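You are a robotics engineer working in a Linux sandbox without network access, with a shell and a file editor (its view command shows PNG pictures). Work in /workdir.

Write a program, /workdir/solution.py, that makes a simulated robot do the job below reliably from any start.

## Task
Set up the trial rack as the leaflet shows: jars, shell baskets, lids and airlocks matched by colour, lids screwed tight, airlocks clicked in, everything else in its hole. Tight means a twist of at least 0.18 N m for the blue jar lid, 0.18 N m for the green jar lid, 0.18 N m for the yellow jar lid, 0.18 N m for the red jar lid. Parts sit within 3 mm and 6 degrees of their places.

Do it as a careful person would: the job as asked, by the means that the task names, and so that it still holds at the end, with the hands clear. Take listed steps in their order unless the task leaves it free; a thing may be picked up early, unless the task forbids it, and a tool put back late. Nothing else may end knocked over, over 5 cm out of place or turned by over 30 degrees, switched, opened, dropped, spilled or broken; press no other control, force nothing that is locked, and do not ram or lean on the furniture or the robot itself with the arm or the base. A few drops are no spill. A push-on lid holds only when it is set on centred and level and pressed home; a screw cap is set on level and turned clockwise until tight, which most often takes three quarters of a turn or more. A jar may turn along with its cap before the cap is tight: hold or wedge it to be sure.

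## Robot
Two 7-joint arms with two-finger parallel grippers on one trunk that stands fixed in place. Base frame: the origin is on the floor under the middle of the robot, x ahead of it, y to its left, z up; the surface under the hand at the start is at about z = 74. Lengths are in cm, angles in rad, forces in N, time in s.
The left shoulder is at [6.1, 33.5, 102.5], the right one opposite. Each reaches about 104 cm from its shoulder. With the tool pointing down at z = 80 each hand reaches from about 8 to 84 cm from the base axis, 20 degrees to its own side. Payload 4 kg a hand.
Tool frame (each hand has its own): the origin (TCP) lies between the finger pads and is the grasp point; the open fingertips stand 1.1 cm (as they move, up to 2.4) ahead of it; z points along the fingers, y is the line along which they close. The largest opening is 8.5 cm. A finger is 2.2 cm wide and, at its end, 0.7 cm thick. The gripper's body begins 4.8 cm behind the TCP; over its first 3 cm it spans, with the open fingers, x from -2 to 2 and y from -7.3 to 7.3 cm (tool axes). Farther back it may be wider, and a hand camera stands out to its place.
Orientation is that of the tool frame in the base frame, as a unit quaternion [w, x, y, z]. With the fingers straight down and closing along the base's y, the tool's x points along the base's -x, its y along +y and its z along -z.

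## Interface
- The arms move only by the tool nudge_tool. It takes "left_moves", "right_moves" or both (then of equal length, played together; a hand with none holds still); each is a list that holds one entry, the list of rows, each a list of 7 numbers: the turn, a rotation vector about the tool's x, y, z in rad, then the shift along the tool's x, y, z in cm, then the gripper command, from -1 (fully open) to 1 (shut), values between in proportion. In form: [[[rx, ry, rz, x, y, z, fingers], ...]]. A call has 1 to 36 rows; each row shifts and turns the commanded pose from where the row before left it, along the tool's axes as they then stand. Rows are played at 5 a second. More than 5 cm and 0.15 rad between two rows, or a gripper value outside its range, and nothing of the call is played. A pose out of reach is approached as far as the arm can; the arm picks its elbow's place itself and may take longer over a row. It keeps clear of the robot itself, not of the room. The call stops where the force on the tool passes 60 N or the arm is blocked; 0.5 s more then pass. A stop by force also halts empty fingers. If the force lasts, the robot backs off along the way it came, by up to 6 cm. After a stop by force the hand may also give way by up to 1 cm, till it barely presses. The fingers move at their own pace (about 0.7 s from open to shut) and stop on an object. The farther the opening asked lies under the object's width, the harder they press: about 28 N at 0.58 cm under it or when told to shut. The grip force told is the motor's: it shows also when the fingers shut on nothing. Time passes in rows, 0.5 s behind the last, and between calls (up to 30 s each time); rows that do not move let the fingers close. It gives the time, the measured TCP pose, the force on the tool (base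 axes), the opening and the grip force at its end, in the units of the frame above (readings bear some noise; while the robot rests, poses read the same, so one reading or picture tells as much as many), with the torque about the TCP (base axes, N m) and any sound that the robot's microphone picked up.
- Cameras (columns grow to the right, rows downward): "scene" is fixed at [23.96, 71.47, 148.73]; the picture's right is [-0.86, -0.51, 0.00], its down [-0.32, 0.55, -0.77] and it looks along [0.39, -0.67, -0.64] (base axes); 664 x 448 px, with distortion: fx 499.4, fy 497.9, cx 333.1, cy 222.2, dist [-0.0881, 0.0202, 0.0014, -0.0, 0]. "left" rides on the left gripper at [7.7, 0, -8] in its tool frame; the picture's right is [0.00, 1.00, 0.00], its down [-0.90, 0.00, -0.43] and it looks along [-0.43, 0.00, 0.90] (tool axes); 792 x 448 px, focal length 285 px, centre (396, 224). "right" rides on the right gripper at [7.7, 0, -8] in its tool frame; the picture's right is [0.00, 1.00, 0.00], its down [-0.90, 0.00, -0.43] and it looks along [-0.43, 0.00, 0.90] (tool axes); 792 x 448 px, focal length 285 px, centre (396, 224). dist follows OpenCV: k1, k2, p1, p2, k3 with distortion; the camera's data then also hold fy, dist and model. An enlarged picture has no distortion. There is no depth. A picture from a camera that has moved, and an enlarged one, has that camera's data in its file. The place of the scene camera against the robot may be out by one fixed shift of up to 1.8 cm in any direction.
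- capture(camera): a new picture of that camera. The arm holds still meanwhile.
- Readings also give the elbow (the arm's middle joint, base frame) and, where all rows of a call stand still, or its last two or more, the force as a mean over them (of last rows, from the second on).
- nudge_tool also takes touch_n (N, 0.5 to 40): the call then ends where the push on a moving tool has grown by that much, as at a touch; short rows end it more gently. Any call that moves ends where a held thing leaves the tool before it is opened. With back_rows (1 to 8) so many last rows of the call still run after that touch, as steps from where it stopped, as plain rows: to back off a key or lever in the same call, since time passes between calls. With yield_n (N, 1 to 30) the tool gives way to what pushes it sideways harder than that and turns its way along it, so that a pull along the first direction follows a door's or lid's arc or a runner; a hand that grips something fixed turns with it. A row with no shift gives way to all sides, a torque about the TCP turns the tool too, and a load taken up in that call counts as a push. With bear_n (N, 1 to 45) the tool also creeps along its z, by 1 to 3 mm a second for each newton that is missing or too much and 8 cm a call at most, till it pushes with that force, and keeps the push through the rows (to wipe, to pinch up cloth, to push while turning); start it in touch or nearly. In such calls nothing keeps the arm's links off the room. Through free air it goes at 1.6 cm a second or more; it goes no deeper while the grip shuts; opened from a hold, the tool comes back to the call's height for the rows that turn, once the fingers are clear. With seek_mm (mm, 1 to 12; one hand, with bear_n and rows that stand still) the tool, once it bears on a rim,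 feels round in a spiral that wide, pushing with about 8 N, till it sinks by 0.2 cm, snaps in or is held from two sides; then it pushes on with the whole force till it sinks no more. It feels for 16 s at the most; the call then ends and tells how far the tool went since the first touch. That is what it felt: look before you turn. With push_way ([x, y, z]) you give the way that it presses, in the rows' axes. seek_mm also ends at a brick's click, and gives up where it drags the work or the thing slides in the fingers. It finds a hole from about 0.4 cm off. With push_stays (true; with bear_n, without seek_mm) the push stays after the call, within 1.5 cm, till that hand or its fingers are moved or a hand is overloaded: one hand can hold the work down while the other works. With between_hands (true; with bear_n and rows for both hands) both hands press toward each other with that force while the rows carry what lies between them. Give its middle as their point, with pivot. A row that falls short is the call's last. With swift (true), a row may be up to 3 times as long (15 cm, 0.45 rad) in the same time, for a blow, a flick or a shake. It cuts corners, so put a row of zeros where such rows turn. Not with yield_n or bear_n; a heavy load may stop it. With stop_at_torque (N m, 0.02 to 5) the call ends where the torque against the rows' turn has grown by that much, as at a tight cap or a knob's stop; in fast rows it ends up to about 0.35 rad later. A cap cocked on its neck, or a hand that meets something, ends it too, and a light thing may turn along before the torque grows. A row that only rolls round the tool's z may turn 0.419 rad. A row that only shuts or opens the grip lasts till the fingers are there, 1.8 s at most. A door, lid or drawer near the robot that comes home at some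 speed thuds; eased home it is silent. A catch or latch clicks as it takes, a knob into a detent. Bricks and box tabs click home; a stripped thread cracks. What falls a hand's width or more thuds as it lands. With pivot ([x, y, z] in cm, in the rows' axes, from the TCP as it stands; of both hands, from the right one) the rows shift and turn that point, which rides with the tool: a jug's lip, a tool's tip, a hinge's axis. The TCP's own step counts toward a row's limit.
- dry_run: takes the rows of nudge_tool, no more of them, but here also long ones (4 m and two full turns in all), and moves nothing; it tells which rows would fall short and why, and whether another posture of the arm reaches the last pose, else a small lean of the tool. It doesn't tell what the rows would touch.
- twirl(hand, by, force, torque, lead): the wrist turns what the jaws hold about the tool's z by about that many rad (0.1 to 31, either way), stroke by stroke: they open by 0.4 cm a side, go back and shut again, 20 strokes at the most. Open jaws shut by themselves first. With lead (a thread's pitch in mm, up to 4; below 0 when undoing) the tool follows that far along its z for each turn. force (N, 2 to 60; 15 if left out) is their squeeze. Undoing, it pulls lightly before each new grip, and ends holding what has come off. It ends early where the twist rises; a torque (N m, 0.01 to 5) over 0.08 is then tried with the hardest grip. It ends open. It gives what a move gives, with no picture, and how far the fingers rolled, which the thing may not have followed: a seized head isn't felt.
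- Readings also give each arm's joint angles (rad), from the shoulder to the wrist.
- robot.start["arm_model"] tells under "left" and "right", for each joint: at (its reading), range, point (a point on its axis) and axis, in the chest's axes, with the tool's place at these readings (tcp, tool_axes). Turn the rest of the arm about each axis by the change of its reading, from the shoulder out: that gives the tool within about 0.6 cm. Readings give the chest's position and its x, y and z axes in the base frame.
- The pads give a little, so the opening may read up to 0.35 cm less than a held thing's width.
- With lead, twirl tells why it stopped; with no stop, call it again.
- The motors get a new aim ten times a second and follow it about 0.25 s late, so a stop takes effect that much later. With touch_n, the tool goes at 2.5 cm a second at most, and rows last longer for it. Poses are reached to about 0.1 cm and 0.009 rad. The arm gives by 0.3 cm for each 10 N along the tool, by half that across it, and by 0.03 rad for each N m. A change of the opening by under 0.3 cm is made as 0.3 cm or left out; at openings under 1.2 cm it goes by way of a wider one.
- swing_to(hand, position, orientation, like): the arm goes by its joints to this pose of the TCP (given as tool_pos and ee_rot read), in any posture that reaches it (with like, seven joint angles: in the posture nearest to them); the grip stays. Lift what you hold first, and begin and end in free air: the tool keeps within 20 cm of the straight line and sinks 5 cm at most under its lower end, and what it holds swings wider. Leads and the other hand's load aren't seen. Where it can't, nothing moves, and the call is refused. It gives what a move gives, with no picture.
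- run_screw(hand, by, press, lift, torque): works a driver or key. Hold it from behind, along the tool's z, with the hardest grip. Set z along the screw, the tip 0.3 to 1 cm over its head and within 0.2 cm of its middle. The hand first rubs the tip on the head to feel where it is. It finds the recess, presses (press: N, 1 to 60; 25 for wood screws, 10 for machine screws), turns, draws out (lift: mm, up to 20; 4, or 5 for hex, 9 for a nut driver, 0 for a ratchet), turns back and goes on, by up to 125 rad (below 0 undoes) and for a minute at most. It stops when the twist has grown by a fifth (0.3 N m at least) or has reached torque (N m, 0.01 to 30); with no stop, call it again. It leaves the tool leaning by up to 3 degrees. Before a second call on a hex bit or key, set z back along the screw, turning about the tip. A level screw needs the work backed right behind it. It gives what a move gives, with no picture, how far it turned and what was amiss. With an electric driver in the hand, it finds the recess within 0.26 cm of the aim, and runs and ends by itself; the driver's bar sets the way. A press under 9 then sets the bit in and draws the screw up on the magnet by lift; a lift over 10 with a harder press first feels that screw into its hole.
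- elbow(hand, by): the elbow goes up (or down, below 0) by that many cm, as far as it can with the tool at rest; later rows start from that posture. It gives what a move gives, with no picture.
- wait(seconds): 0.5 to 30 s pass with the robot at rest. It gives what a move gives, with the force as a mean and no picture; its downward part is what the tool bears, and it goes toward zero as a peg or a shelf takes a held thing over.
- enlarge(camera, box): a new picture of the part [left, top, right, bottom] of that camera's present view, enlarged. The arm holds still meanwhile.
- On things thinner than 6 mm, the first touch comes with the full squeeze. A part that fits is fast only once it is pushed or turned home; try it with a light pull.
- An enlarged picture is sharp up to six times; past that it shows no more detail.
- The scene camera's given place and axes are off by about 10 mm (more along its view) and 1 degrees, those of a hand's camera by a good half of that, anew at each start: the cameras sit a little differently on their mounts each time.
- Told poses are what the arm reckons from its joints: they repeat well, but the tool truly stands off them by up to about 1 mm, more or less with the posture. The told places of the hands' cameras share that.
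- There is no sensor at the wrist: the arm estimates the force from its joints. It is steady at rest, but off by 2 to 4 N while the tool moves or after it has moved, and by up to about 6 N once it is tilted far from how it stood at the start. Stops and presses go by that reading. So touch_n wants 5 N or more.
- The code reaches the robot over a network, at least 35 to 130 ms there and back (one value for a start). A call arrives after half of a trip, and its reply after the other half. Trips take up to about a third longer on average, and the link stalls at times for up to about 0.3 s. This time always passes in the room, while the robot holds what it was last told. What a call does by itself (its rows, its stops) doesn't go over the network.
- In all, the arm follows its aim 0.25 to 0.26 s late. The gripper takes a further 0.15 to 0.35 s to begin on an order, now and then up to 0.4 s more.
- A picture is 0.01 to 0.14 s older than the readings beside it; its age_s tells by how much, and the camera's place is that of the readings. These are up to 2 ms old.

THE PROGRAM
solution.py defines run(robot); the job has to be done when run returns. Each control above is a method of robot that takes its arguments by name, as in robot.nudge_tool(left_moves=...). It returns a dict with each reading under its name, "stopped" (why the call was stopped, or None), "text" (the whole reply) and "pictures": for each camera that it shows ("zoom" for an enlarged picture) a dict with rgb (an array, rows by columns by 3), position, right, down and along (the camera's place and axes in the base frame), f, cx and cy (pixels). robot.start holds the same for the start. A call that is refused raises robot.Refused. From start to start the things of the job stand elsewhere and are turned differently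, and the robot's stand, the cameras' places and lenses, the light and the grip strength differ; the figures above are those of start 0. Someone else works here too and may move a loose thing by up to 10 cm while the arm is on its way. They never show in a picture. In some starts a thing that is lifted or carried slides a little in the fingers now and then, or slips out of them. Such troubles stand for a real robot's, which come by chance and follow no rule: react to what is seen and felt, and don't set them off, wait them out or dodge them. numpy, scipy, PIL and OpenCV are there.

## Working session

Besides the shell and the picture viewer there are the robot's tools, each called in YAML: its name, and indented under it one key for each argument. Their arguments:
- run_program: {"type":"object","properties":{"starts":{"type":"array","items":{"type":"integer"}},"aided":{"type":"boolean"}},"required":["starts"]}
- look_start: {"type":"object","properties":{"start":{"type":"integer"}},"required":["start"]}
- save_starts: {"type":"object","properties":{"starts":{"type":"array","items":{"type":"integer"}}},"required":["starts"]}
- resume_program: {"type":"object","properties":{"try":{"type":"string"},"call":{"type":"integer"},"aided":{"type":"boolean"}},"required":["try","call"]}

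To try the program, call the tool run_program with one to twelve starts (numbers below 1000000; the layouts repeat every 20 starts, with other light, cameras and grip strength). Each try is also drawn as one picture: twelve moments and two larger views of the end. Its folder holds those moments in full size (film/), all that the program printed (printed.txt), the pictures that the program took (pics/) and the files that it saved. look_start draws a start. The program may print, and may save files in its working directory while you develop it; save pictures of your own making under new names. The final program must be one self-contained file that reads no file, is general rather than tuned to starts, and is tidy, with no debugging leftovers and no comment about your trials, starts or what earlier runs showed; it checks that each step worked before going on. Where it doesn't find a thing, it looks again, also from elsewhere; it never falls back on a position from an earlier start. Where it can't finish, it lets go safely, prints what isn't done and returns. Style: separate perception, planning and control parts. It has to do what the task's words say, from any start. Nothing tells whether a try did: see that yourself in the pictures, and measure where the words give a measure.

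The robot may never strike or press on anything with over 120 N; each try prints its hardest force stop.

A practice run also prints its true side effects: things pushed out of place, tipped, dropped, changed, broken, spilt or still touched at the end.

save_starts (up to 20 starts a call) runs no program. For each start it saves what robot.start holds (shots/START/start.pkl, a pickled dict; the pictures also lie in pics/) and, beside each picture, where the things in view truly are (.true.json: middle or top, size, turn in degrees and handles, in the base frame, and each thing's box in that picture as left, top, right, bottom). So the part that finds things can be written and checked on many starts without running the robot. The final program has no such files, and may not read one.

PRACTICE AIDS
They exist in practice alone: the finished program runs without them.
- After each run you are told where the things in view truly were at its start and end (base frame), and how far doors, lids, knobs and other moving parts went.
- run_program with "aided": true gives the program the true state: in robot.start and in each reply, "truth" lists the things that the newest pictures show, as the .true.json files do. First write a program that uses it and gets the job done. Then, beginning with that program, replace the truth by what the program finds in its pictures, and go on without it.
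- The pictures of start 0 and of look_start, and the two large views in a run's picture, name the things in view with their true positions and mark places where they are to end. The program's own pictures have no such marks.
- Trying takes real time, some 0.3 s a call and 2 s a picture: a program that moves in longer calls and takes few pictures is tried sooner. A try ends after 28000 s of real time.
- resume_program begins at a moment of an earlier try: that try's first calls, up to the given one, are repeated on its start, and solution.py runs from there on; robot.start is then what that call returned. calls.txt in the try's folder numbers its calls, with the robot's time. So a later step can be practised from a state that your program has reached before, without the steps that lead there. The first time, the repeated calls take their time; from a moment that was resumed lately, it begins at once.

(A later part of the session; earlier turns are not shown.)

```bash
cd /workdir; cat src/00_head.py src/20_models.py
```

```text
"""Sets up the trial rack as its leaflet shows.

Sections: geometry, models of the things, perception, kinematics, planning, control, the job.
Lengths are in cm and angles in rad; poses are 4 x 4 matrices in the base frame unless named otherwise.
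"""
import contextlib
import copy
import functools
import itertools
from collections import Counter
from dataclasses import dataclass, replace

import cv2
import numpy as np
from scipy import ndimage
from scipy.spatial.transform import Rotation

# ======================================================================================================
# Geometry
# ======================================================================================================

X, Y, Z = np.eye(3)
HANDS = ("left", "right")
SIDE = {"left": 1.0, "right": -1.0}
TOOL_DOWN = np.diag([-1.0, 1.0, -1.0])


def other_hand(hand):
    return HANDS[1 - HANDS.index(hand)]


def unit(v):
    return v / np.maximum(np.linalg.norm(v, axis=-1, keepdims=True), 1e-12)


def combinations(*choices):
    """A row for each way to take one value from each of the choices."""
    return np.array(list(itertools.product(*choices)))


def wrap(angle):
    return (angle + np.pi) % (2 * np.pi) - np.pi


def turn(rotvec):
    return Rotation.from_rotvec(rotvec).as_matrix()


def rotvec_of(rot):
    return Rotation.from_matrix(rot).as_rotvec()


def pose(position=(0, 0, 0), rot=np.eye(3)):
    position, rot = np.asarray(position, float), np.asarray(rot, float)
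    out = np.zeros(np.broadcast_shapes(position.shape[:-1], rot.shape[:-2]) + (4, 4))
    out[..., :3, :3], out[..., :3, 3], out[..., 3, 3] = rot, position, 1
    return out


def inverse(frame):
    rot = np.swapaxes(frame[..., :3, :3], -1, -2)
    return pose(-(rot @ frame[..., :3, 3:])[..., 0], rot)


def apply(frame, points):
    """Points (n, 3) of one frame or of a stack of frames, in the outer frame."""
    return np.asarray(points, float) @ np.swapaxes(frame[..., :3, :3], -1, -2) + frame[..., None, :3, 3]


def shifted(frame, by):
    out = np.array(frame, float)
    out[..., :3, 3] += by
    return out


def moved(frame, twist, about):
    """A pose, or a stack of poses, after a shift twist[:3] and a turn twist[3:] about a point of its own frame."""
    rot = turn(twist[..., 3:]) @ frame[..., :3, :3]
    return pose(frame[..., :3, 3] + twist[..., :3] + (frame[..., :3, :3] - rot) @ about, rot)


def twist_between(old, new, about):
    return np.r_[apply(new, [about])[0] - apply(old, [about])[0], rotvec_of(new[:3, :3] @ old[:3, :3].T)]


def swing(a, b):
    """Rotation vector of the shortest turn from direction a to direction b."""
    axis = np.cross(a, b)
    size = np.linalg.norm(axis, axis=-1, keepdims=True)
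    return unit(axis + 1e-9 * X) * np.arctan2(size, np.sum(a * b, axis=-1, keepdims=True))


def angle_between(a, b):
    return float(np.arccos(np.clip(unit(a) @ unit(b), -1, 1)))


def spun(frame, angles):
    """A stack of poses: the frame turned about its own z axis by each of the angles."""
    return frame @ pose(rot=turn(np.outer(angles, Z)))


def tool_rot(yaw, lean=(0, 0, 0)):
    """Tool pointing down, turned by yaw about the vertical, then leant by a rotation vector."""
    return turn(lean) @ turn(np.multiply.outer(yaw, Z)) @ TOOL_DOWN


def poses_along(positions, rots, step, roll):
    """Even steps of a motion whose positions and rotations are functions of a share from 0 to 1."""
    probe = np.linspace(0, 1, 13)
    shifts = np.linalg.norm(np.diff(positions(probe), axis=0), axis=1)
    turns = np.linalg.norm(rotvec_of(np.swapaxes(rots(probe)[:-1], 1, 2) @ rots(probe)[1:]), axis=1)
    count = int(np.ceil(12 * max(shifts.max() / step, turns.max() / roll, 1e-6)))
    shares = np.arange(1, count + 1) / count
    return pose(positions(shares), rots(shares))


def line(start, end, step=3.5, roll=0.12):
    """Poses on the straight way from one pose to another, without the first."""
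    shift, rotvec = end[:3, 3] - start[:3, 3], rotvec_of(end[:3, :3] @ start[:3, :3].T)
    return poses_along(lambda share: start[:3, 3] + np.outer(share, shift),
                       lambda share: turn(np.outer(share, rotvec)) @ start[:3, :3], step, roll)


def level_lines(start, end, rider, step=3.5, roll=0.13):
    """Like line, but the rider (axes that are fixed in the moving frame) yaws about the vertical and leans no more
    than at the ends. Gives the way with the shorter yaw, then the one that yaws the other way round."""
    ends = np.array([start[:3, :3], end[:3, :3]]) @ rider
    leans = swing(Z, ends[:, :, 2])
    first, last = rotvec_of(turn(-leans) @ ends)[:, 2]
    shift, short = end[:3, 3] - start[:3, 3], wrap(last - first)
    for yaw in (short, short - np.copysign(2 * np.pi, short)):
        if abs(yaw) < 5.7:
            yield poses_along(lambda share: start[:3, 3] + np.outer(share, shift),
                              lambda share: (turn(leans[0] + np.outer(share, leans[1] - leans[0]))
                                             @ turn(np.outer(first + share * yaw, Z)) @ rider.T), step, roll)

# ======================================================================================================
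# Models of the things
# ======================================================================================================

COLOURS = ("blue", "green", "yellow", "red")

# What a pixel can be taken for. HIDDEN pixels tell nothing.
WOOD, BLUE, GREEN, YELLOW, RED, PINK, ORANGE, AMBER, PALE, WHITE, BLACK, ROSY, HIDDEN = range(13)
# Further paints of a model's faces. OWN stands for the colour that tells a thing from the others of its kind.
CREAM, MESH, GLASS, PLAIN, NOT_WHITE, ANY, OWN = range(13, 20)
COLOUR_LABEL = dict(zip(COLOURS, (BLUE, GREEN, YELLOW, RED)))


@dataclass
class Edges:
    """Points on a model's visible edges, each with the edge's way, the way into its painted side and that paint."""
    points: np.ndarray
    along: np.ndarray
    inward: np.ndarray
    paints: np.ndarray

    def only(self, keep):
        return Edges(self.points[keep], self.along[keep], self.inward[keep], self.paints[keep])

    @staticmethod
    def joined(parts):
        return Edges(*map(np.concatenate, zip(*(vars(part).values() for part in parts))))

    @staticmethod
    def rectangle(middle, half, paint):
        """The sides of a level rectangle, given by its middle and half its size."""
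        sides = []
        for out, along in ((X, Y), (-X, Y), (Y, X), (-Y, X)):
            length = along[:2] @ half - 0.25
            places = np.linspace(-length, length, 2 + int(length * 3))
            points = middle + out * abs(out[:2] @ half) + np.outer(places, along)
            sides.append(Edges(points, np.tile(along, (len(places), 1)),
                               np.tile(-out, (len(places), 1)), np.full(len(places), paint)))
        return Edges.joined(sides)


def disc(radius, z, paint=ANY):
    return radius, radius, radius, z, paint


def box_distance(points, low, high):
    excess = np.maximum(low - points, points - high)
    return np.linalg.norm(np.maximum(excess, 0), axis=-1) + np.minimum(excess.max(-1), 0)


class Shape:
    """A solid made of rings about its z axis, from its foot up.

    A ring is a rounded rectangle: half its length, half its width, its corner radius, its height, and the
    paint of the face that leads from it to the next ring.
    """

    CELL, REACH = 0.05, 4.0
    SPACING = 0.19              # of the points on its edges
    SLIVER = 0.009              # a face that looks narrower than this angle has no edges that can be told apart

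    def __init__(self, *rings, lines=(), patches=220):
        rings = np.array([disc(0, rings[0][3], rings[0][4]), *rings, disc(0, rings[-1][3])], float)
        self.height = rings[:, 3].max()
        self.lines = [line % (len(rings) - 1) for line in lines]
        self.paints = rings[:-1, 4].astype(int)
        cores = rings[:, :2] - rings[:, 2:3]
        signs, angles = self._outline(cores.any())
        self.outward = np.c_[np.cos(angles), np.sin(angles), 0 * angles]
        self.vertices = rings[:, 2, None, None] * self.outward + rings[:, 3, None, None] * Z
        self.vertices[..., :2] += cores[:, None] * signs
        self.slopes = np.diff(self.vertices, axis=0)
        around = np.linalg.norm(self.vertices - np.roll(self.vertices, 1, axis=1), axis=-1).cumsum(1)
        self.spaced = np.diff(around // self.SPACING, prepend=-1) > 0
        self.normals = unit(self.slopes[..., 2:] * self.outward - np.sum(self.slopes * self.outward, -1)[..., None] * Z)
        self.middle = self.height / 2 * Z
        self.radius = np.linalg.norm(self.vertices - self.middle, axis=-1).max()
        self.skin = np.unique(self.vertices[:, ::2].reshape(-1, 3).round(2), axis=0)
        self._scatter_patches(patches)
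        self.tables = [(core, self._distance_table(rings[1:-1][np.all(np.isclose(cores[1:-1], core), 1)]))
                       for core in np.unique(cores[1:-1].round(6), axis=0)]

    @staticmethod
    def _outline(has_flats):
        if not has_flats:
            return np.zeros((48, 2)), np.linspace(0, 2 * np.pi, 48, endpoint=False)
        signs = np.r_[np.c_[np.ones(8), np.linspace(-0.85, 0.85, 8)], np.ones((6, 2))]
        angles = np.r_[np.zeros(8), np.linspace(0, np.pi / 2, 6)]
        quarters = np.arange(4) * np.pi / 2
        return (np.concatenate([signs @ turn(q * Z)[:2, :2].T for q in quarters]),
                np.concatenate([angles + q for q in quarters]))

    def _scatter_patches(self, count):
        """Small patches of equal area that cover the painted faces."""
        sides = np.roll(self.vertices, -1, axis=1) - self.vertices
        areas = np.linalg.norm(np.cross(self.slopes, (sides[1:] + sides[:-1]) / 2), axis=-1)
        areas[self.paints == ANY] = 0
        shares = (np.arange(count) + 0.5) / count
        face, place = np.unravel_index(np.searchsorted(np.cumsum(areas) / areas.sum(), shares), areas.shape)
        low, high = (np.linalg.norm(sides[face + k, place], axis=1) ** 2 for k in (0, 1))
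        up, around = (np.arange(count) * step % 1 for step in (0.618034, 0.754878))
        up = (up * (np.sqrt(low) + np.sqrt(high)) / (np.sqrt(low) + np.sqrt(low + up * (high - low)) + 1e-9))[:, None]
        self.patches = (self.vertices[face, place] + up * self.slopes[face, place]
                        + around[:, None] * ((1 - up) * sides[face, place] + up * sides[face + 1, place]))
        self.patch_normals = self.normals[face, place] * areas.sum() / count
        self.patch_paints = self.paints[face]

    def _distance_table(self, rings):
        """By height and by distance from the rectangle that these rings' corners are rounded about."""
        profile = np.r_[[[0, rings[0, 3]]], rings[:, 2:4], [[0, rings[-1, 3]]]] + [0, self.REACH]
        inside = np.zeros((int((self.height + 2 * self.REACH) / self.CELL),
                           int((profile[:, 0].max() + self.REACH) / self.CELL)), np.uint8)
        cv2.fillPoly(inside, [(profile / self.CELL).round().astype(np.int32)], 1)
        to_inside, to_outside = ndimage.distance_transform_edt(1 - inside), ndimage.distance_transform_edt(inside)
        return self.CELL * (to_inside - to_outside + inside)

    def distance(self, points):
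        """From the surface, below zero inside; it levels off at REACH."""
        distances = []
        for core, table in self.tables:
            out = np.linalg.norm(np.maximum(np.abs(points[..., :2]) - core, 0), axis=-1)
            rows = np.clip((points[..., 2] + self.REACH) / self.CELL + 0.5, 0, table.shape[0] - 1)
            distances.append(table[rows.astype(int), np.minimum(out / self.CELL + 0.5, table.shape[1] - 1).astype(int)])
        return functools.reduce(np.minimum, distances)

    def edges(self, eye):
        """Outlines, creases and borders between paints, as seen from a point in the shape's own frame."""
        facing = np.sum(self.normals * (eye - self.vertices[:-1]), -1)
        lengths = np.linalg.norm(self.slopes, axis=-1)
        seen, found = facing > 0, []
        sliver = seen & (lengths > 0.5) & (lengths * facing / np.sum((eye - self.vertices[:-1]) ** 2, -1) < self.SLIVER)
        for face, paint in enumerate(self.paints):
            if paint in (ANY, MESH):
                continue
            for ring, other, way in ((face, face - 1, 1), (face + 1, face + 1, -1)):
                if 0 <= other < len(self.paints):
                    border = ~seen[other] | (self.paints[other] != paint)
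                    sharp = np.sum(self.normals[face] * self.normals[other], 1) < 0.5
                    crease = (way > 0) & (sharp | (ring in self.lines))
                    on = seen[face] & ~sliver[face] & ~sliver[other] & (border | crease) & self.spaced[ring]
                    found.append(Edges(self.vertices[ring, on], np.cross(Z, self.outward[on]),
                                       way * self.slopes[face, on], np.where(border, paint, ANY)[on]))
                    if paint == GLASS:
                        found[-1] = found[-1].only(found[-1].paints == GLASS)
            for place in np.flatnonzero(seen[face] != np.roll(seen[face], -1)):
                pair = [place, (place + 1) % seen.shape[1]]
                blend = facing[face, pair[::-1]] * [1, -1] / np.diff(facing[face, pair])
                foot, slope, normal = (blend @ part[face, pair] for part in (self.vertices, self.slopes, self.normals))
                count = int(np.linalg.norm(np.cross(slope, unit(eye - foot))) / self.SPACING)
                found.append(Edges(foot + np.outer((np.arange(count) + 0.5) / max(count, 1), slope),
                                   np.tile(slope, (count, 1)), np.tile(-normal, (count, 1)), np.full(count, paint)))
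        edges = Edges.joined(found)
        return edges.only(~self.hides(edges.points, eye, -0.07))

    def hides(self, points, eye, margin):
        """Whether the lines of sight to the points pass nearer to the shape than the margin."""
        ways = unit(eye - points)
        nearest = np.sum((self.middle - points) * ways, 1)
        steps = np.maximum(nearest[:, None] + np.linspace(-self.radius, self.radius, 40), 0)
        return self.distance(points[:, None] + steps[..., None] * ways[:, None]).min(1) < margin


@dataclass(frozen=True)
class Grip:
    """Where the pads may take a part."""
    height: float               # of the middle of their contact, over the part's foot
    overlap: float              # by which the fingertips pass that middle
    width: float
    cost: float = 0
    quarters: tuple = None      # quarter turns about the part at which the pads meet flats; None if it is round there
    tilt: float = None          # the only tilt of the tool, either way, at which the pads meet the part; None if any


@dataclass(frozen=True, eq=False)
class Kind:
    """A kind of part: its shape, where it is gripped, and how high its foot is over the rack's top."""
    name: str
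    shape: Shape
    grips: tuple
    entry: float                # where it first meets what takes it
    seat: float                 # where it comes to rest
    likeness: int = 0           # in how many ways, turned about its axis, it goes there; 0 if it is round
    reversed_about: float = 0   # its colours look the same when it is turned end for end about this height
    push: float = 0             # force that it needs to click in
    askew: float = 0.01         # by what angle it may lean towards a pad when it is gripped


FLATS = (0, 1, 2, 3)
JAR = Kind("jar", Shape(
    (2.2, 2.2, 0.88, 0, GLASS), (2.5, 2.5, 1.18, 0.3, GLASS), (2.52, 2.52, 1.2, 2.8, OWN),
    (2.52, 2.52, 1.2, 5.6, GLASS), (2.5, 2.5, 1.18, 6.0, GLASS), (2.2, 2.2, 0.88, 6.3, GLASS),
    disc(2.15, 6.3, GLASS), disc(2.15, 8.0), patches=400),
    grips=(Grip(4.7, 1.3, 5.0, 0, FLATS), Grip(5.2, 0.8, 5.0, 0.4, FLATS), Grip(7.2, 0.8, 4.3, 1.5),
           Grip(7.7, 0.8, 4.3, 2), Grip(2.5, 1.0, 5.0, 3, FLATS)),
    entry=0.0, seat=-2.2, likeness=4, reversed_about=4.2)
BASKET = Kind("basket", Shape(
    disc(1.4, 0), disc(1.7, 0.3), disc(1.7, 0.6, MESH), disc(1.7, 5.4), disc(1.7, 5.8, OWN), disc(2.2, 5.8, OWN),
    disc(2.2, 7.2, OWN), disc(1.55, 7.2)),
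    grips=(Grip(6.6, 0.75, 4.4), Grip(2.6, 1.0, 3.4, 3)), entry=5.8, seat=0.0)
LID = Kind("lid", Shape(
    disc(2.7, 0, OWN), disc(2.7, 3.1, OWN), disc(1.1, 3.1, BLACK), disc(1.1, 3.8, BLACK)),
    grips=(Grip(2.0, 1.0, 5.4), Grip(2.4, 0.7, 5.4, 0.5), Grip(1.2, 0.8, 5.4, 3)), entry=7.2, seat=5.25)
AIRLOCK = Kind("airlock", Shape(
    disc(0.38, 0, OWN), disc(0.5, 0.12, OWN), disc(0.5, 1.0, OWN), disc(0.8, 1.0, OWN), disc(0.8, 1.7, GLASS),
    disc(1.0, 1.7, GLASS), disc(1.4, 2.15, GLASS), disc(1.4, 5.0, OWN), disc(1.48, 5.0, OWN), disc(1.48, 6.0, OWN),
    disc(1.33, 6.2, OWN)),
    grips=(Grip(5.4, 1.4, 3.0), Grip(5.2, 0.8, 3.0, 0.3), Grip(3.2, 0.8, 2.8, 3)), entry=8.4, seat=7.4, push=25,
    askew=0.04)
FUNNEL = Kind("funnel", Shape(
    disc(0.55, 0, OWN), disc(0.55, 2.0, OWN), disc(0.9, 2.0, OWN), disc(0.9, 2.3, OWN), disc(2.6, 4.7, OWN),
    disc(2.6, 5.8, OWN), disc(2.42, 5.8, OWN), lines=[-1]),
    grips=(Grip(5.25, 0.9, 5.2), Grip(5.25, 0.3, 5.2, 2.5), Grip(1.0, 0.6, 1.1, 3)), entry=0.0, seat=-2.0)
BOTTLE = Kind("bottle", Shape(
    disc(1.8, 0, OWN), disc(2.1, 0.3, OWN), disc(2.1, 3.0, CREAM), disc(2.1, 5.8, OWN), disc(2.1, 6.4, OWN),
    disc(1.0, 8.0, PALE), disc(1.18, 8.0, PALE), disc(1.18, 9.5, PALE)),
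    grips=(Grip(5.2, 1.2, 4.2), Grip(5.6, 0.8, 4.2, 0.4), Grip(8.8, 0.7, 2.4, 1.5), Grip(2.5, 1.0, 4.2, 3)),
    entry=0.0, seat=-2.2)
MARKER = Kind("marker", Shape(
    (0.22, 2.13, 0.09, 0, CREAM), (0.3, 2.21, 0.17, 0.08, CREAM), (0.3, 2.21, 0.17, 5.92, OWN),
    (0.22, 2.13, 0.09, 6.0, OWN)),
    grips=(Grip(4.8, 1.2, 4.5, 0, (0, 2)), Grip(5.0, 1.0, 0.6, 1.0, (1, 3)),
           Grip(3.8, -0.5, 4.5, 0.5, (0, 2), np.pi / 4),                    # this and the rest take it lying flat
           Grip(4.8, 0.25, 4.5, 1.5, (0, 2)), Grip(3.0, 0.25, 4.5, 1.8, (0, 2)), Grip(1.0, 0.25, 4.5, 2, (0, 2))),
    entry=0.0, seat=-2.2, likeness=1, reversed_about=3.0)
CUP = Kind("cup", Shape(
    disc(1.45, 0, OWN), disc(1.7, 0.25, OWN), disc(1.7, 4.55, OWN), disc(1.45, 4.55, OWN), lines=[-1]),
    grips=(Grip(3.8, 1.0, 3.4), Grip(4.0, 0.7, 3.4, 0.4), Grip(1.6, 0.8, 3.4, 3)),
    entry=0.0, seat=-2.2, reversed_about=2.3)

STEPS = ((JAR,), (BASKET,), (LID,), (AIRLOCK,), (FUNNEL, BOTTLE), (MARKER, CUP))       # the leaflet's order
STANDS_ON = {BASKET: JAR, LID: BASKET, AIRLOCK: LID}
LID_TIGHT_SEAT, THREAD_PITCH, LID_TORQUE = 4.6, 0.3, 0.35


def block(half_length, half_width, corner, height):
    return Shape((half_length, half_width, corner, 0, WOOD), (half_length, half_width, corner, height, WOOD))


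class Leaflet:
    """The leaflet's front, which leans back. Its origin is the middle of its foot; it faces -x."""

    HALF_WIDTH, HEIGHT, LEAN = 21.2, 30.2, 0.53
    middle = np.array([0, 0, 4.0])

    def __init__(self):
        across, up = (part.ravel() for part in np.meshgrid(np.arange(-25, 25.1, 2.0), np.arange(-3, 30, 2.0)))
        inside = (np.abs(across) < self.HALF_WIDTH) & (up > 0)
        self.patches, self.patch_paints = np.c_[0 * up, across, up], np.where(inside, PALE, NOT_WHITE)
        self.patch_normals = np.outer(np.where(inside, 4.0, 10.0), -X)
        front = Edges.rectangle(0 * X, (self.HEIGHT / 2, self.HALF_WIDTH), PALE)
        upright = turn(np.pi / 2 * Y).T
        self.borders = Edges(front.points @ upright + self.HEIGHT / 2 * Z, front.along @ upright,
                             front.inward @ upright, front.paints)

    def edges(self, eye):
        return self.borders

    def distance(self, points):
        """From the leaflet and the prop behind it."""
        return box_distance(points, np.array([0, -self.HALF_WIDTH, -20]), np.array([25, self.HALF_WIDTH, self.HEIGHT]))


class Rack:
    """The rack on its board. Its origin is the middle of its top; the jars' pockets lie towards +x."""

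    HALF = np.array([7.5, 17.5])
    TOP, BOARD, TABLE = 77.9, 74.9, 74.0
    middle = np.zeros(3)
    POCKETS = {colour: np.array([3.0, 12.75 - 8.5 * k, 0]) for k, colour in enumerate(COLOURS)}
    HOLES = {kind: np.array([-4.4, 13.0 - 8.5 * k, 0]) for k, kind in enumerate((BOTTLE, FUNNEL, CUP, MARKER))}
    BOARD_CORNERS = np.array([[-22, -44, -9], [10, 44, BOARD - TOP]])
    MARKER_STAND = np.array([-15, 4, BOARD - TOP])
    RING_STAND = block(1.2, 1.2, 1.2, 1.3)
    FIXTURES = (((0, 0), block(*HALF, 0.1, TOP - BOARD)), (MARKER_STAND[:2], block(1.1, 2.9, 0.1, 1.4)),
                *zip(((-15, -4), (-4, 23), (4, 39), (-4, -39), (4, -39)), [RING_STAND] * 5))
    LABEL_OFFSET, LABEL_HALF = np.array([-3.57, 0, 0]), np.array([0.7, 2.8])

    def __init__(self):
        borders = [Edges.rectangle(0 * X, self.HALF, ANY), Edges.rectangle(self.HOLES[MARKER], (0.35, 2.35), ANY)]
        patches = []
        for colour, pocket in self.POCKETS.items():
            label, paint = pocket + self.LABEL_OFFSET, COLOUR_LABEL[colour]
            borders += [Edges.rectangle(pocket, (2.59, 2.59), ANY), Edges.rectangle(label, self.LABEL_HALF, paint)]
            for across in (-2.3, 0, 2.3):
                patches += [(*(label + [along, across, 0]), paint) for along in (-0.45, 0.45)]
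                patches += [(*(label + [-1.3, across, 0]), PLAIN), (*(pocket + [across / 2, across / 2, -2.2]), paint),
                            (*(label + [across / 4, 3.6, 0]), PLAIN), (*(label + [across / 4, -3.6, 0]), PLAIN)]
        for kind, radius in ((BOTTLE, 2.2), (FUNNEL, 0.6), (CUP, 1.8)):
            angles = np.linspace(0, 2 * np.pi, int(radius * 14), endpoint=False)
            out = np.c_[np.cos(angles), np.sin(angles), 0 * angles]
            borders.append(Edges(self.HOLES[kind] + radius * out, np.cross(Z, out), -out, np.full(len(out), ANY)))
        self.borders = Edges.joined(borders)
        patches = np.array(patches)
        self.patches, self.patch_paints = patches[:, :3], patches[:, 3].astype(int)
        self.patch_normals = np.tile(Z, (len(patches), 1))

    def edges(self, eye):
        return self.borders

    @classmethod
    def floor(cls, points):
        """Height of the rack, the board or the table under points of the rack's frame, in that frame."""
        on_rack = np.all(np.abs(points[..., :2]) < cls.HALF, -1)
        low, high = cls.BOARD_CORNERS[:, :2]
        on_board = np.all((points[..., :2] > low) & (points[..., :2] < high), -1)
        return np.select([on_rack, on_board], [cls.TOP, cls.BOARD], cls.TABLE) - cls.TOP


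class Gripper:
    """The hand in the tool frame, as blocks of eight corners each."""

    MAX_OPENING, FOCAL = 8.5, 285.0
    CAMERA = pose([7.73, 0, -8.04], [[0, -0.9027, -0.4303], [1, 0, 0], [0, -0.4303, 0.9027]])

    @staticmethod
    def tip(opening):
        """How far the fingertips stand ahead of the TCP."""
        return np.sqrt(5.7 ** 2 - (opening / 2 - 0.62) ** 2) - 3.29

    @staticmethod
    def _block(*ends):
        """From two rectangles, each given by its x range, y range and z."""
        return np.array([[[(x, y, z) for y in ys] for x in xs] for xs, ys, z in ends], float)

    @classmethod
    def fingers(cls, opening):
        half, tip = opening / 2, cls.tip(opening)
        pad, back, link = (half, half + 0.75), (half, half + 1.4), (half - 0.2, half + 3.0)
        one = np.array([cls._block(((-0.85, 0.85), pad, tip), ((-1.1, 1.1), pad, tip - 0.35)),
                        cls._block(((-1.1, 1.1), pad, tip - 0.35), ((-1.1, 1.1), pad, tip - 3.8)),
                        cls._block(((-0.7, 0.7), back, tip - 0.6), ((-0.7, 0.7), back, tip - 3.8)),
                        cls._block(((-1.4, 1.4), back, tip - 3.7), ((-1.9, 1.9), link, tip - 4.6)),
                        cls._block(((-1.9, 1.9), link, tip - 4.6), ((-1.9, 1.9), (0.4, 5.4 + half / 3), -8.8))])
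        return np.concatenate([one, one * [1, -1, 1]])

    @classmethod
    def body(cls):
        boxes = (((-2, 2), 4.2, -10, -4.8), ((-3.6, 3.6), 3.6, -20, -10), ((6.6, 10), 1.5, -11, -7.4),
                 ((3.6, 7), 1.0, -12.5, -9), ((3.5, 8), 4.6, -16.5, -13.5), ((-5.3, -2.8), 1.5, -11.8, -8.2),
                 ((-4.4, 4.4), 4.4, -36, -20))
        return np.array([cls._block((xs, (-y, y), back), (xs, (-y, y), front)) for xs, y, back, front in boxes])

    @classmethod
    @functools.lru_cache(maxsize=None)
    def skin(cls, opening, grip_width):
        """Points on the hand's surface, with the fingers as long as they get when they shut to the grip's width,
        and the room that each point should have to spare."""
        fingers = cls.fingers(opening)
        fingers[[0, 5], 0, ..., 2] = cls.tip(grip_width)
        fingers[[0, 5], 1, ..., 2] = fingers[[1, 6], 0, ..., 2] = cls.tip(grip_width) - 0.35
        spacings = [0.6, 0.7, 0.8, 1.1, 1.6] * 2 + [2.2, 2.4, 1.3, 1.8, 1.8, 1.8, 3.5]
        points, spare = [], []
        for corners, spacing in zip(np.concatenate([fingers, cls.body()]), spacings):
            counts = [2 + int(np.linalg.norm(np.diff(corners, axis=k), axis=-1).max() / spacing) for k in range(3)]
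            shares = combinations(*(np.linspace(0, 1, count) for count in counts))
            shares = shares[np.any(shares % 1 == 0, axis=1)]
            points.append(np.einsum("ni,nj,nk,ijkx->nx", *(np.c_[1 - share, share] for share in shares.T), corners))
            spare.append(np.full(len(shares), 0.4 * max(spacing - 0.8, 0)))
        return np.concatenate(points), np.concatenate(spare)
```

```bash
cd /workdir; sed -n 1,400p src/30_perception.py
```

```text
# ======================================================================================================
# Perception
# ======================================================================================================

def label_pixels(rgb, balance):
    """Sorts the pixels by their colour; balance holds the camera's gains for red, green and blue."""
    red, green, blue = cv2.split(cv2.GaussianBlur(rgb, (0, 0), 0.6) * balance + 4)
    warm, cool = np.log(red / green), np.log(blue / green)
    light = np.maximum(np.maximum(red, green), blue)
    tests = (
        (BLACK, (light < 20) | ((light < 48) & (np.hypot(warm - 0.05, cool + 0.08) < 0.27))),
        (BLUE, (cool - warm > 0.15) & (cool > 0.08)),
        (GREEN, warm < -0.1 - 0.25 * np.maximum(cool + 0.35, 0)),
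        (PINK, (warm > 0.3) & (cool > 0.02)),
        (RED, (warm > 0.95) & (cool > -0.62)),
        (ROSY, (warm + 0.7 * cool > 0.44) & (cool > -0.5)),
        (ORANGE, (warm > 0.76) & (cool < -0.6)),
        (YELLOW, (warm < 0.4) & (cool < -0.45 - 1.3 * np.maximum(warm, 0.1))),
        (AMBER, cool < -0.2 - 1.6 * np.maximum(warm, 0.4)),
        (WHITE, (warm < 0.2) & (cool > -0.36) & (blue > 138)),
        (PALE, (warm < 0.2) & (cool > -0.36)),
    )
    return np.select([test for _, test in tests], [label for label, _ in tests], WOOD).astype(np.uint8)


def wood_balance(pictures):
    """Gains that give the wood, which fills most of these pictures, its usual colour."""
    pixels = np.concatenate([rgb[:250:3, ::3].reshape(-1, 3) for rgb in pictures])
    return (np.array([140, 96, 57]) / np.median(pixels, axis=0)).astype(np.float32)


def likelihood_table():
    """How much a pixel's label speaks for (above zero) or against a face of each paint."""
    table = np.full((ANY + 1, HIDDEN + 1), -0.4, np.float32)
    table[:, WOOD] = -1
    for label in range(BLUE, HIDDEN):
        table[label, label] = 1
    for paint, label, value in ((RED, ROSY, 0.8), (PINK, ROSY, 0.6), (RED, ORANGE, 0.2), (ORANGE, RED, 0.3),
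                                (BLUE, BLACK, 0.2), (GREEN, BLACK, 0), (RED, BLACK, 0), (BLACK, PALE, 0.2),
                                (YELLOW, AMBER, 0.5), (AMBER, YELLOW, 0.3), (AMBER, WOOD, -0.25), (ORANGE, WOOD, -0.5),
                                (PALE, WOOD, -0.5), (PALE, WHITE, 1), (WHITE, PALE, 0)):
        table[paint, label] = value
    for paint, wood, pale in ((CREAM, 0.02, 0.1), (MESH, -0.15, 0.4), (GLASS, -0.15, 0.25), (PLAIN, 0.3, 0.3)):
        table[paint] = -0.5 if paint == PLAIN else -0.05
        table[paint, WOOD], table[paint, [PALE, WHITE]] = wood, pale
    table[CREAM, WHITE] = 0.3
    table[NOT_WHITE] = 0
    table[NOT_WHITE, [PALE, WHITE]] = -0.4, -1
    table[ANY] = table[:, HIDDEN] = 0
    return table


LIKELIHOOD = likelihood_table()


@dataclass
class Shot:
    """A picture of a hand's camera, with that camera's told pose, the tool's, and hulls around the robot's parts."""
    hand: str
    picture: dict
    told: np.ndarray
    tool: np.ndarray
    hulls: np.ndarray


class View:
    """A shot with its pixels sorted by colour, and its camera's true pose."""

    def __init__(self, shot, balance, mount):
        self.hand, self.told, self.tool, self.hulls = shot.hand, shot.told, shot.tool, shot.hulls
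        self.focal, self.centre = shot.picture["f"], np.array([shot.picture["cx"], shot.picture["cy"]]) - 0.5
        self.rgb = np.ascontiguousarray(shot.picture["rgb"], np.uint8)
        self.all_labels = label_pixels(self.rgb.astype(np.float32), balance)
        self.all_labels[[0, -1]] = self.all_labels[:, [0, -1]] = HIDDEN
        self.set_mount(mount)

    def set_mount(self, mount):
        """Takes over how the camera truly sits against its told place, and blanks out the robot."""
        self.camera, self.labels = self.told @ mount, self.all_labels.copy()
        for hull in self.hulls:
            self.blank(hull, 5)

    def blank(self, points, margin, only=None):
        """Hides the pixels within the outline of some points, or just those with certain labels."""
        local = (points - self.eye) @ self.camera[:3, :3]
        if local[:, 2].max() < 2:
            return
        outline = cv2.convexHull(self.pixels(np.maximum(local, [-np.inf, -np.inf, 0.4])).round().astype(np.int32))
        mask = cv2.fillConvexPoly(np.zeros_like(self.labels), outline, 1)
        mask = cv2.polylines(mask, [outline], True, 1, 2 * margin) > 0
        self.labels[mask if only is None else mask & np.isin(self.labels, only)] = HIDDEN

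    def blank_wide_patches(self, labels, area):
        """Hides the patches of these labels that are larger than this area, if they lie at the rack's height."""
        count, patches = cv2.connectedComponents(np.isin(self.all_labels, labels).astype(np.uint8))
        rows, columns = np.nonzero(patches)
        rays = np.c_[(np.c_[columns, rows] - self.centre) / self.focal, np.ones(len(rows))]
        depths = (self.eye[2] - Rack.TOP) / np.maximum(-rays @ self.camera[2, :3], 0.3)
        areas = np.bincount(patches[rows, columns], (depths / self.focal) ** 2 / np.linalg.norm(rays, axis=1), count)
        self.labels[(areas > area)[patches]] = HIDDEN

    def variant(self, labels=None, frame=np.eye(4)):
        """A copy with other labels, or carried along by a frame."""
        other = copy.copy(self)
        other.labels = (self.labels if labels is None else labels).copy()
        other.camera, other.tool = frame @ self.camera, frame @ self.tool
        return other

    @property
    def eye(self):
        return self.camera[:3, 3]

    def project(self, points):
        return self.pixels((points - self.eye) @ self.camera[:3, :3])

    def pixels(self, local):
        return local[..., :2] * (self.focal / np.maximum(local[..., 2:], 0.01)) + self.centre

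    def index(self, pixels):
        return tuple(np.clip(pixels[..., 1 - k] + 0.5, 0, size - 1).astype(np.intp)
                     for k, size in enumerate(self.labels.shape))

    def label_at(self, pixels):
        return self.labels[self.index(pixels)]

    def shows(self, points):
        return self.label_at(self.project(points)) != HIDDEN


@dataclass(eq=False)
class Thing:
    """Something with a model, a label for its OWN paint, and a pose once it is found."""
    name: str
    model: object
    own: int = ANY
    kind: Kind = None
    colour: str = None
    pose: np.ndarray = None
    last_pose: np.ndarray = None

    def lose(self):
        self.last_pose, self.pose = self.pose, None

    def paints(self, paints):
        return np.where(paints == OWN, self.own, paints)

    @property
    def middle(self):
        return apply(self.pose, [self.model.middle])[0]

    def at(self, place):
        return replace(self, pose=place)

    def reversed(self):
        return self.at(self.pose @ pose(2 * self.kind.reversed_about * Z, turn(np.pi * X)))


def colour_scores(thing, poses, views):
    """How well the pictures' colours bear out each of a stack of poses: an area, summed over the views."""
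    model, total = thing.model, np.zeros(len(poses))
    table, patches = LIKELIHOOD[thing.paints(model.patch_paints)], model.patches.astype(np.float32)
    for view in views:
        local = (inverse(view.camera) @ poses).astype(np.float32)
        pixels = view.pixels(patches @ np.swapaxes(local[:, :3, :3], 1, 2) + local[:, None, :3, 3])
        shown = np.maximum(unit(inverse(local)[:, :3, 3] - model.middle) @ model.patch_normals.T, 0)
        total += np.sum(shown * table[np.arange(len(patches)), view.label_at(pixels)], 1)
    return total


@dataclass
class Evidence:
    """What edges tell about a twist of a thing: normal equations, and how many of the edges fit."""
    matrix: np.ndarray
    vector: np.ndarray
    fitting: float = 0
    expected: float = 0

    def __add__(self, other):
        return Evidence(*(a + b for a, b in zip(vars(self).values(), vars(other).values())))

    def blurred(self, spread):
        """The same, allowing for an unknown twist of this size that is common to all of the edges."""
        damping = np.linalg.inv(np.eye(6) + self.matrix * np.square(spread))
        return Evidence(damping @ self.matrix, damping @ self.vector, self.fitting, self.expected)

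    @property
    def support(self):
        return self.fitting / (self.expected + 4)


def in_sight(points, eye, blockers):
    seen, ways = np.ones(len(points), bool), unit(points - eye)
    for other in blockers:
        near = seen & (np.linalg.norm(np.cross(other.middle - eye, ways), axis=1) < other.model.radius)
        if near.any():
            back = inverse(other.pose)
            seen[near] = ~other.model.hides(apply(back, points[near]), apply(back, [eye])[0], 0.12)
    return seen


def visible_edges(thing, view, blockers, glass=False):
    edges = thing.model.edges(apply(inverse(thing.pose), [view.eye])[0])
    rot = thing.pose[:3, :3]
    edges = Edges(apply(thing.pose, edges.points), edges.along @ rot.T, edges.inward @ rot.T,
                  thing.paints(edges.paints))
    edges = edges.only(view.shows(edges.points) & (glass | (edges.paints != GLASS)))
    return edges.only(in_sight(edges.points, view.eye, blockers))


def colour_share(thing, views, blockers):
    """How much of what the views should show of a thing's own colour they do show."""
    shape, matches = thing.model, [np.ones(2)]
    for view in views:
        eye = apply(inverse(thing.pose), [view.eye])[0]
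        facing = (shape.patch_paints == OWN) & (np.sum(unit(shape.patch_normals) * unit(eye - shape.patches), 1) > 0.2)
        points = apply(thing.pose, shape.patches[facing & ~shape.hides(shape.patches, eye, -0.09)])
        labels = view.label_at(view.project(points))[in_sight(points, view.eye, blockers)]
        matches.append(LIKELIHOOD[thing.own, labels[labels != HIDDEN]] >= 0)
    return np.concatenate(matches).mean()


def picture_normals(edges, view):
    """The ways across the edges in a picture, away from their painted side."""
    at = view.project(edges.points)
    along, inward = (view.project(edges.points + 0.01 * unit(way)) - at for way in (edges.along, edges.inward))
    normals = unit(along[:, ::-1] * [1, -1])
    return normals * np.where(np.sum(normals * inward, 1) > 0, -1, 1)[:, None]


def outline_scorer(thing, views, blockers):
    """A function that tells how well the steps in the pictures bear out each of some poses near the thing's own."""
    outlines = [(view, visible_edges(thing, view, blockers)) for view in views]

    def scores(poses):
        total = np.zeros(len(poses))
        for view, edges in outlines:
            at = view.project(apply(poses @ inverse(thing.pose), edges.points))
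            across = 2 * picture_normals(edges, view)
            inner, outer = view.index(at - across), view.index(at + across)
            step = np.linalg.norm(view.rgb[inner].astype(np.float32) - view.rgb[outer], axis=-1)
            match = [LIKELIHOOD[edges.paints, view.labels[side]].clip(-0.5, 0.5) for side in (inner, outer)]
            merit = (np.sqrt(step / 12) * (0.3 + match[0] - match[1])).clip(0, 1)
            hidden = (view.labels[inner] == HIDDEN) | (view.labels[outer] == HIDDEN)
            total += (np.where(hidden, 0.3, merit).sum(1) + 4) / (len(edges.points) + 8)
        return total
    return scores


def trace_edges(edges, view, reach):
    """Looks across each edge for the step that the picture shows there.

    Gives the edges' normals in the picture, the offsets along them in pixels (nan: none found), and which edges
    could not be found even at their true place, since they lie against the same colour or against something hidden.
    """
    at, normals = view.project(edges.points), picture_normals(edges, view)
    steps = np.arange(-reach - 3, reach + 3.1, 0.5)
    grid = (at[:, None] + steps[:, None] * normals[:, None]).astype(np.float32)
    side = (0.7 * normals[:, None, ::-1] * [1, -1]).astype(np.float32)
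    strips = [cv2.remap(view.rgb, grid + k * side, None, cv2.INTER_CUBIC) for k in (-1, 0, 1)]
    colours = np.mean(strips, axis=0, dtype=np.float32)
    slope = np.linalg.norm(ndimage.gaussian_filter1d(colours, 1.2, axis=1, order=1), axis=2)
    exact = np.linalg.norm(ndimage.gaussian_filter1d(colours.clip(1) ** 2.2, 1.2, axis=1, order=1), axis=2)
    labels = view.label_at(grid)
    match = LIKELIHOOD[edges.paints[:, None], labels].clip(-0.5, 0.5)
    drop = ndimage.correlate1d(match, np.r_[np.ones(5), np.zeros(1), -np.ones(5)] / 5, axis=1)
    clear = ndimage.maximum_filter1d(labels, 9, axis=1) != HIDDEN
    peak = (exact >= np.roll(exact, 1, 1)) & (exact > np.roll(exact, -1, 1)) & (np.abs(steps) <= reach)
    merit = np.sqrt(slope) * (0.3 + drop) * (peak & clear & (slope > 1.5)) * np.exp(-(steps / reach) ** 2)
    rows, best = np.arange(len(at)), merit.argmax(1)
    before, top, after = (exact[rows, np.clip(best + k, 0, len(steps) - 1)] for k in (-1, 0, 1))
    offsets = steps[best] + 0.25 * (after - before) / np.maximum(2 * top - before - after, 1e-6)
    offsets[merit[rows, best] < 0.1] = np.nan
    return normals, offsets, np.minimum(merit[rows, best], 1.5) / 1.5, clear[:, len(steps) // 2]


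def edge_evidence(thing, view, blockers, reach):
    edges = visible_edges(thing, view, blockers)
    if len(edges.points) == 0:
        return Evidence(np.zeros((6, 6)), np.zeros(6))
    normals, offsets, trust, clear = trace_edges(edges, view, reach)
    found = np.isfinite(offsets)
    local = (edges.points[found] - view.eye) @ view.camera[:3, :3]
    pull = np.c_[normals[found], -np.sum(normals[found] * local[:, :2], 1) / local[:, 2]] * view.focal / local[:, 2:]
    pull = pull @ view.camera[:3, :3].T
    jacobian = np.c_[pull, np.cross(edges.points[found] - thing.middle, pull)]
    weights = trust[found] / (1 + (offsets[found] / (0.25 * reach)) ** 2) / 0.6 ** 2
    fitting = np.abs(offsets) < 1.3
    return Evidence(jacobian.T * weights @ jacobian, jacobian.T * weights @ offsets[found],
                    fitting.sum(), (fitting | clear).sum())


def spread(shift, tilt, lift=None, yaw=None):
    return np.array([shift, shift, shift if lift is None else lift, tilt, tilt, tilt if yaw is None else yaw])


POSTURE_ERROR = spread(0.04, 0.0015)       # by which the camera stands off its reckoned place, anew in each posture


def fit_edges(thing, views, blockers, doubt, reaches=(5, 3, 2, 2)):
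    """The pose that lays a thing's edges on those of the pictures, within the doubt of its present pose."""
    place, weight = thing.pose, np.diag(1 / doubt ** 2) if doubt.ndim == 1 else np.linalg.inv(doubt)
    for reach in reaches:
        total = Evidence(weight, weight @ twist_between(place, thing.pose, thing.model.middle))
        for view in views:
            total += edge_evidence(thing.at(place), view, blockers, reach).blurred(POSTURE_ERROR)
        place = moved(place, np.linalg.solve(total.matrix, total.vector), thing.model.middle)
    return place, total


def climb(scorer, poses, about, scatter, rounds, rng, settle=None, count=120):
    """Improves a stack of poses by trying ever closer neighbours of the best ones; gives the best and its score."""
    for k in range(rounds + 1):
        poses = settle(poses) if settle else poses
        scores = scorer(poses)
        order = np.argsort(-scores)[:8]
        best = poses[order]
        twists = rng.normal(size=(count, 6)) * scatter * 0.7 ** k * rng.uniform(0.2, 1, (count, 1))
        poses = np.concatenate([best, moved(best[rng.integers(len(best), size=count)], twists, about)])
    return best[0], scores[order[0]]


def climb_colours(thing, poses, views, *manner):
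    return climb(lambda tries: colour_scores(thing, tries, views), poses, thing.model.middle, *manner)


def find_rack(rack, views, rng):
    """Searches the whole table for the rack's row of labels."""
    grid = combinations(np.arange(35, 86, 1.2), np.arange(-36, 37, 2.0), np.arange(-0.6, 0.61, 0.1))
    poses = pose(np.c_[grid[:, :2], np.full(len(grid), Rack.TOP)], turn(grid[:, 2:] * Z))
    scores = np.concatenate([colour_scores(rack, part, views) for part in np.array_split(poses, 20)])
    place, score = climb_colours(rack, poses[np.argsort(-scores)[:8]], views, spread(0.8, 0, 0, 0.05), 5, rng)
    return place if score > 14 else None


def sight_rack(rack, view, rng, roughly):
    """The rack's pose as one view alone shows it, and the evidence for it."""
    if roughly:
        rack = rack.at(climb_colours(rack, rack.pose[None], [view], spread(1.0, 0, 0.5, 0.02), 6, rng)[0])
    doubt, reaches = (spread(0.6, 0.015), (6, 4, 3, 2, 2)) if roughly else (spread(0.2, 0.005), (3, 2, 2))
    place, _ = fit_edges(rack, [view], [], doubt, reaches)
    return place, edge_evidence(rack.at(place), view, [], 2).blurred(POSTURE_ERROR)


def anchored(view, rack, blockers):
    """The view, set right by the rack's edges in it; this takes out most of the error of the arm's posture."""
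    parts = [other for other in blockers if other.kind]
    place, evidence = fit_edges(rack, [view], parts, spread(0.15, 0.002), (6, 4, 3, 2))
    return view.variant(frame=rack.pose @ inverse(place)) if evidence.support > 0.6 else view


def calibrate(rack, views, rng):
    """Fits the rack's pose, and the way that each camera sits on its mount, to the rack's edges in many views."""
    mounts = {hand: np.eye(4) for hand in HANDS}
    weight = 1 / np.r_[spread(30, 0.001, 0.06, 1), spread(0.6, 0.012, 1.0), spread(0.6, 0.012, 1.0)] ** 2
    for roughly in (True, True, False):
        sightings = []
        for view in views:
            place, evidence = sight_rack(rack, view, rng, roughly)
            if evidence.support > 0.65 and evidence.fitting > (120 if roughly else 40):
                sightings.append((view, inverse(view.camera) @ place, evidence))
        for _ in range(3):
            level = pose([0, 0, Rack.TOP], turn(rotvec_of(rack.pose[:3, :3]) * Z))
            wanted = [twist_between(rack.pose, level, 0 * X) * [0, 0, 1, 1, 1, 0]]
            wanted += [twist_between(mounts[hand], np.eye(4), 0 * X) for hand in HANDS]
            matrix, vector = np.diag(weight), weight * np.concatenate(wanted)
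            for view, seen, evidence in sightings:
                camera, rot, first = view.told @ mounts[view.hand], view.told[:3, :3], 6 + 6 * HANDS.index(view.hand)
                link = np.eye(6, 18)
                lever = np.cross(rot.T, rack.middle - camera[:3, 3]).T
                link[:, first:first + 6] = -np.block([[rot, lever], [0 * rot, rot]])
                matrix += link.T @ evidence.matrix @ link
                vector += link.T @ evidence.matrix @ twist_between(rack.pose, camera @ seen, 0 * X)
            twists = np.linalg.solve(matrix, vector).reshape(3, 6)
            rack = rack.at(moved(rack.pose, twists[0], 0 * X))
            mounts = {hand: moved(mounts[hand], twist, 0 * X) for hand, twist in zip(HANDS, twists[1:])}
        for view in views:
            view.set_mount(mounts[view.hand])
    return rack.pose, mounts, min(sum(view.hand == hand for view, _, _ in sightings) for hand in HANDS)


def find_leaflet(leaflet, rack, views, rng):
    """The leaflet stands somewhere behind the rack."""
    count = 2000
    feet = apply(rack.pose, rng.uniform([8, -45, 0], [40, 45, 0], (count, 3))) + (Rack.TABLE - Rack.TOP) * Z
    poses = pose(feet, turn(rng.uniform(-0.9, 0.9, (count, 1)) * Z) @ turn(Leaflet.LEAN * Y))
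    best = np.argsort(-colour_scores(leaflet, poses, views[::2]))[:30]
    place, score = climb_colours(leaflet, poses[best], views, spread(3, 0, 0, 0.12), 8, rng)
    return fit_edges(leaflet.at(place), views, [], spread(1.0, 0.02, 0.1), (8, 6, 4, 3))[0] if score > 300 else None


class Finder:
    """Looks for loose parts in a set of views, after blanking out what is accounted for."""

    # How likely it is that a part rests at a tilt.
    TILT_ODDS = ((0, 1.15), (0.02, 1), (0.35, 1), (0.6, 0.6), (1.1, 0.6), (1.35, 1), (1.9, 1), (np.pi, 0.85))

    def __init__(self, views, scene, rng):
        self.views, self.rack, self.leaflet, self.rng = views, scene.rack, scene.leaflet, rng
        self.unexplained, self.known = {view: view.variant() for view in views}, list(scene.fixtures)
```

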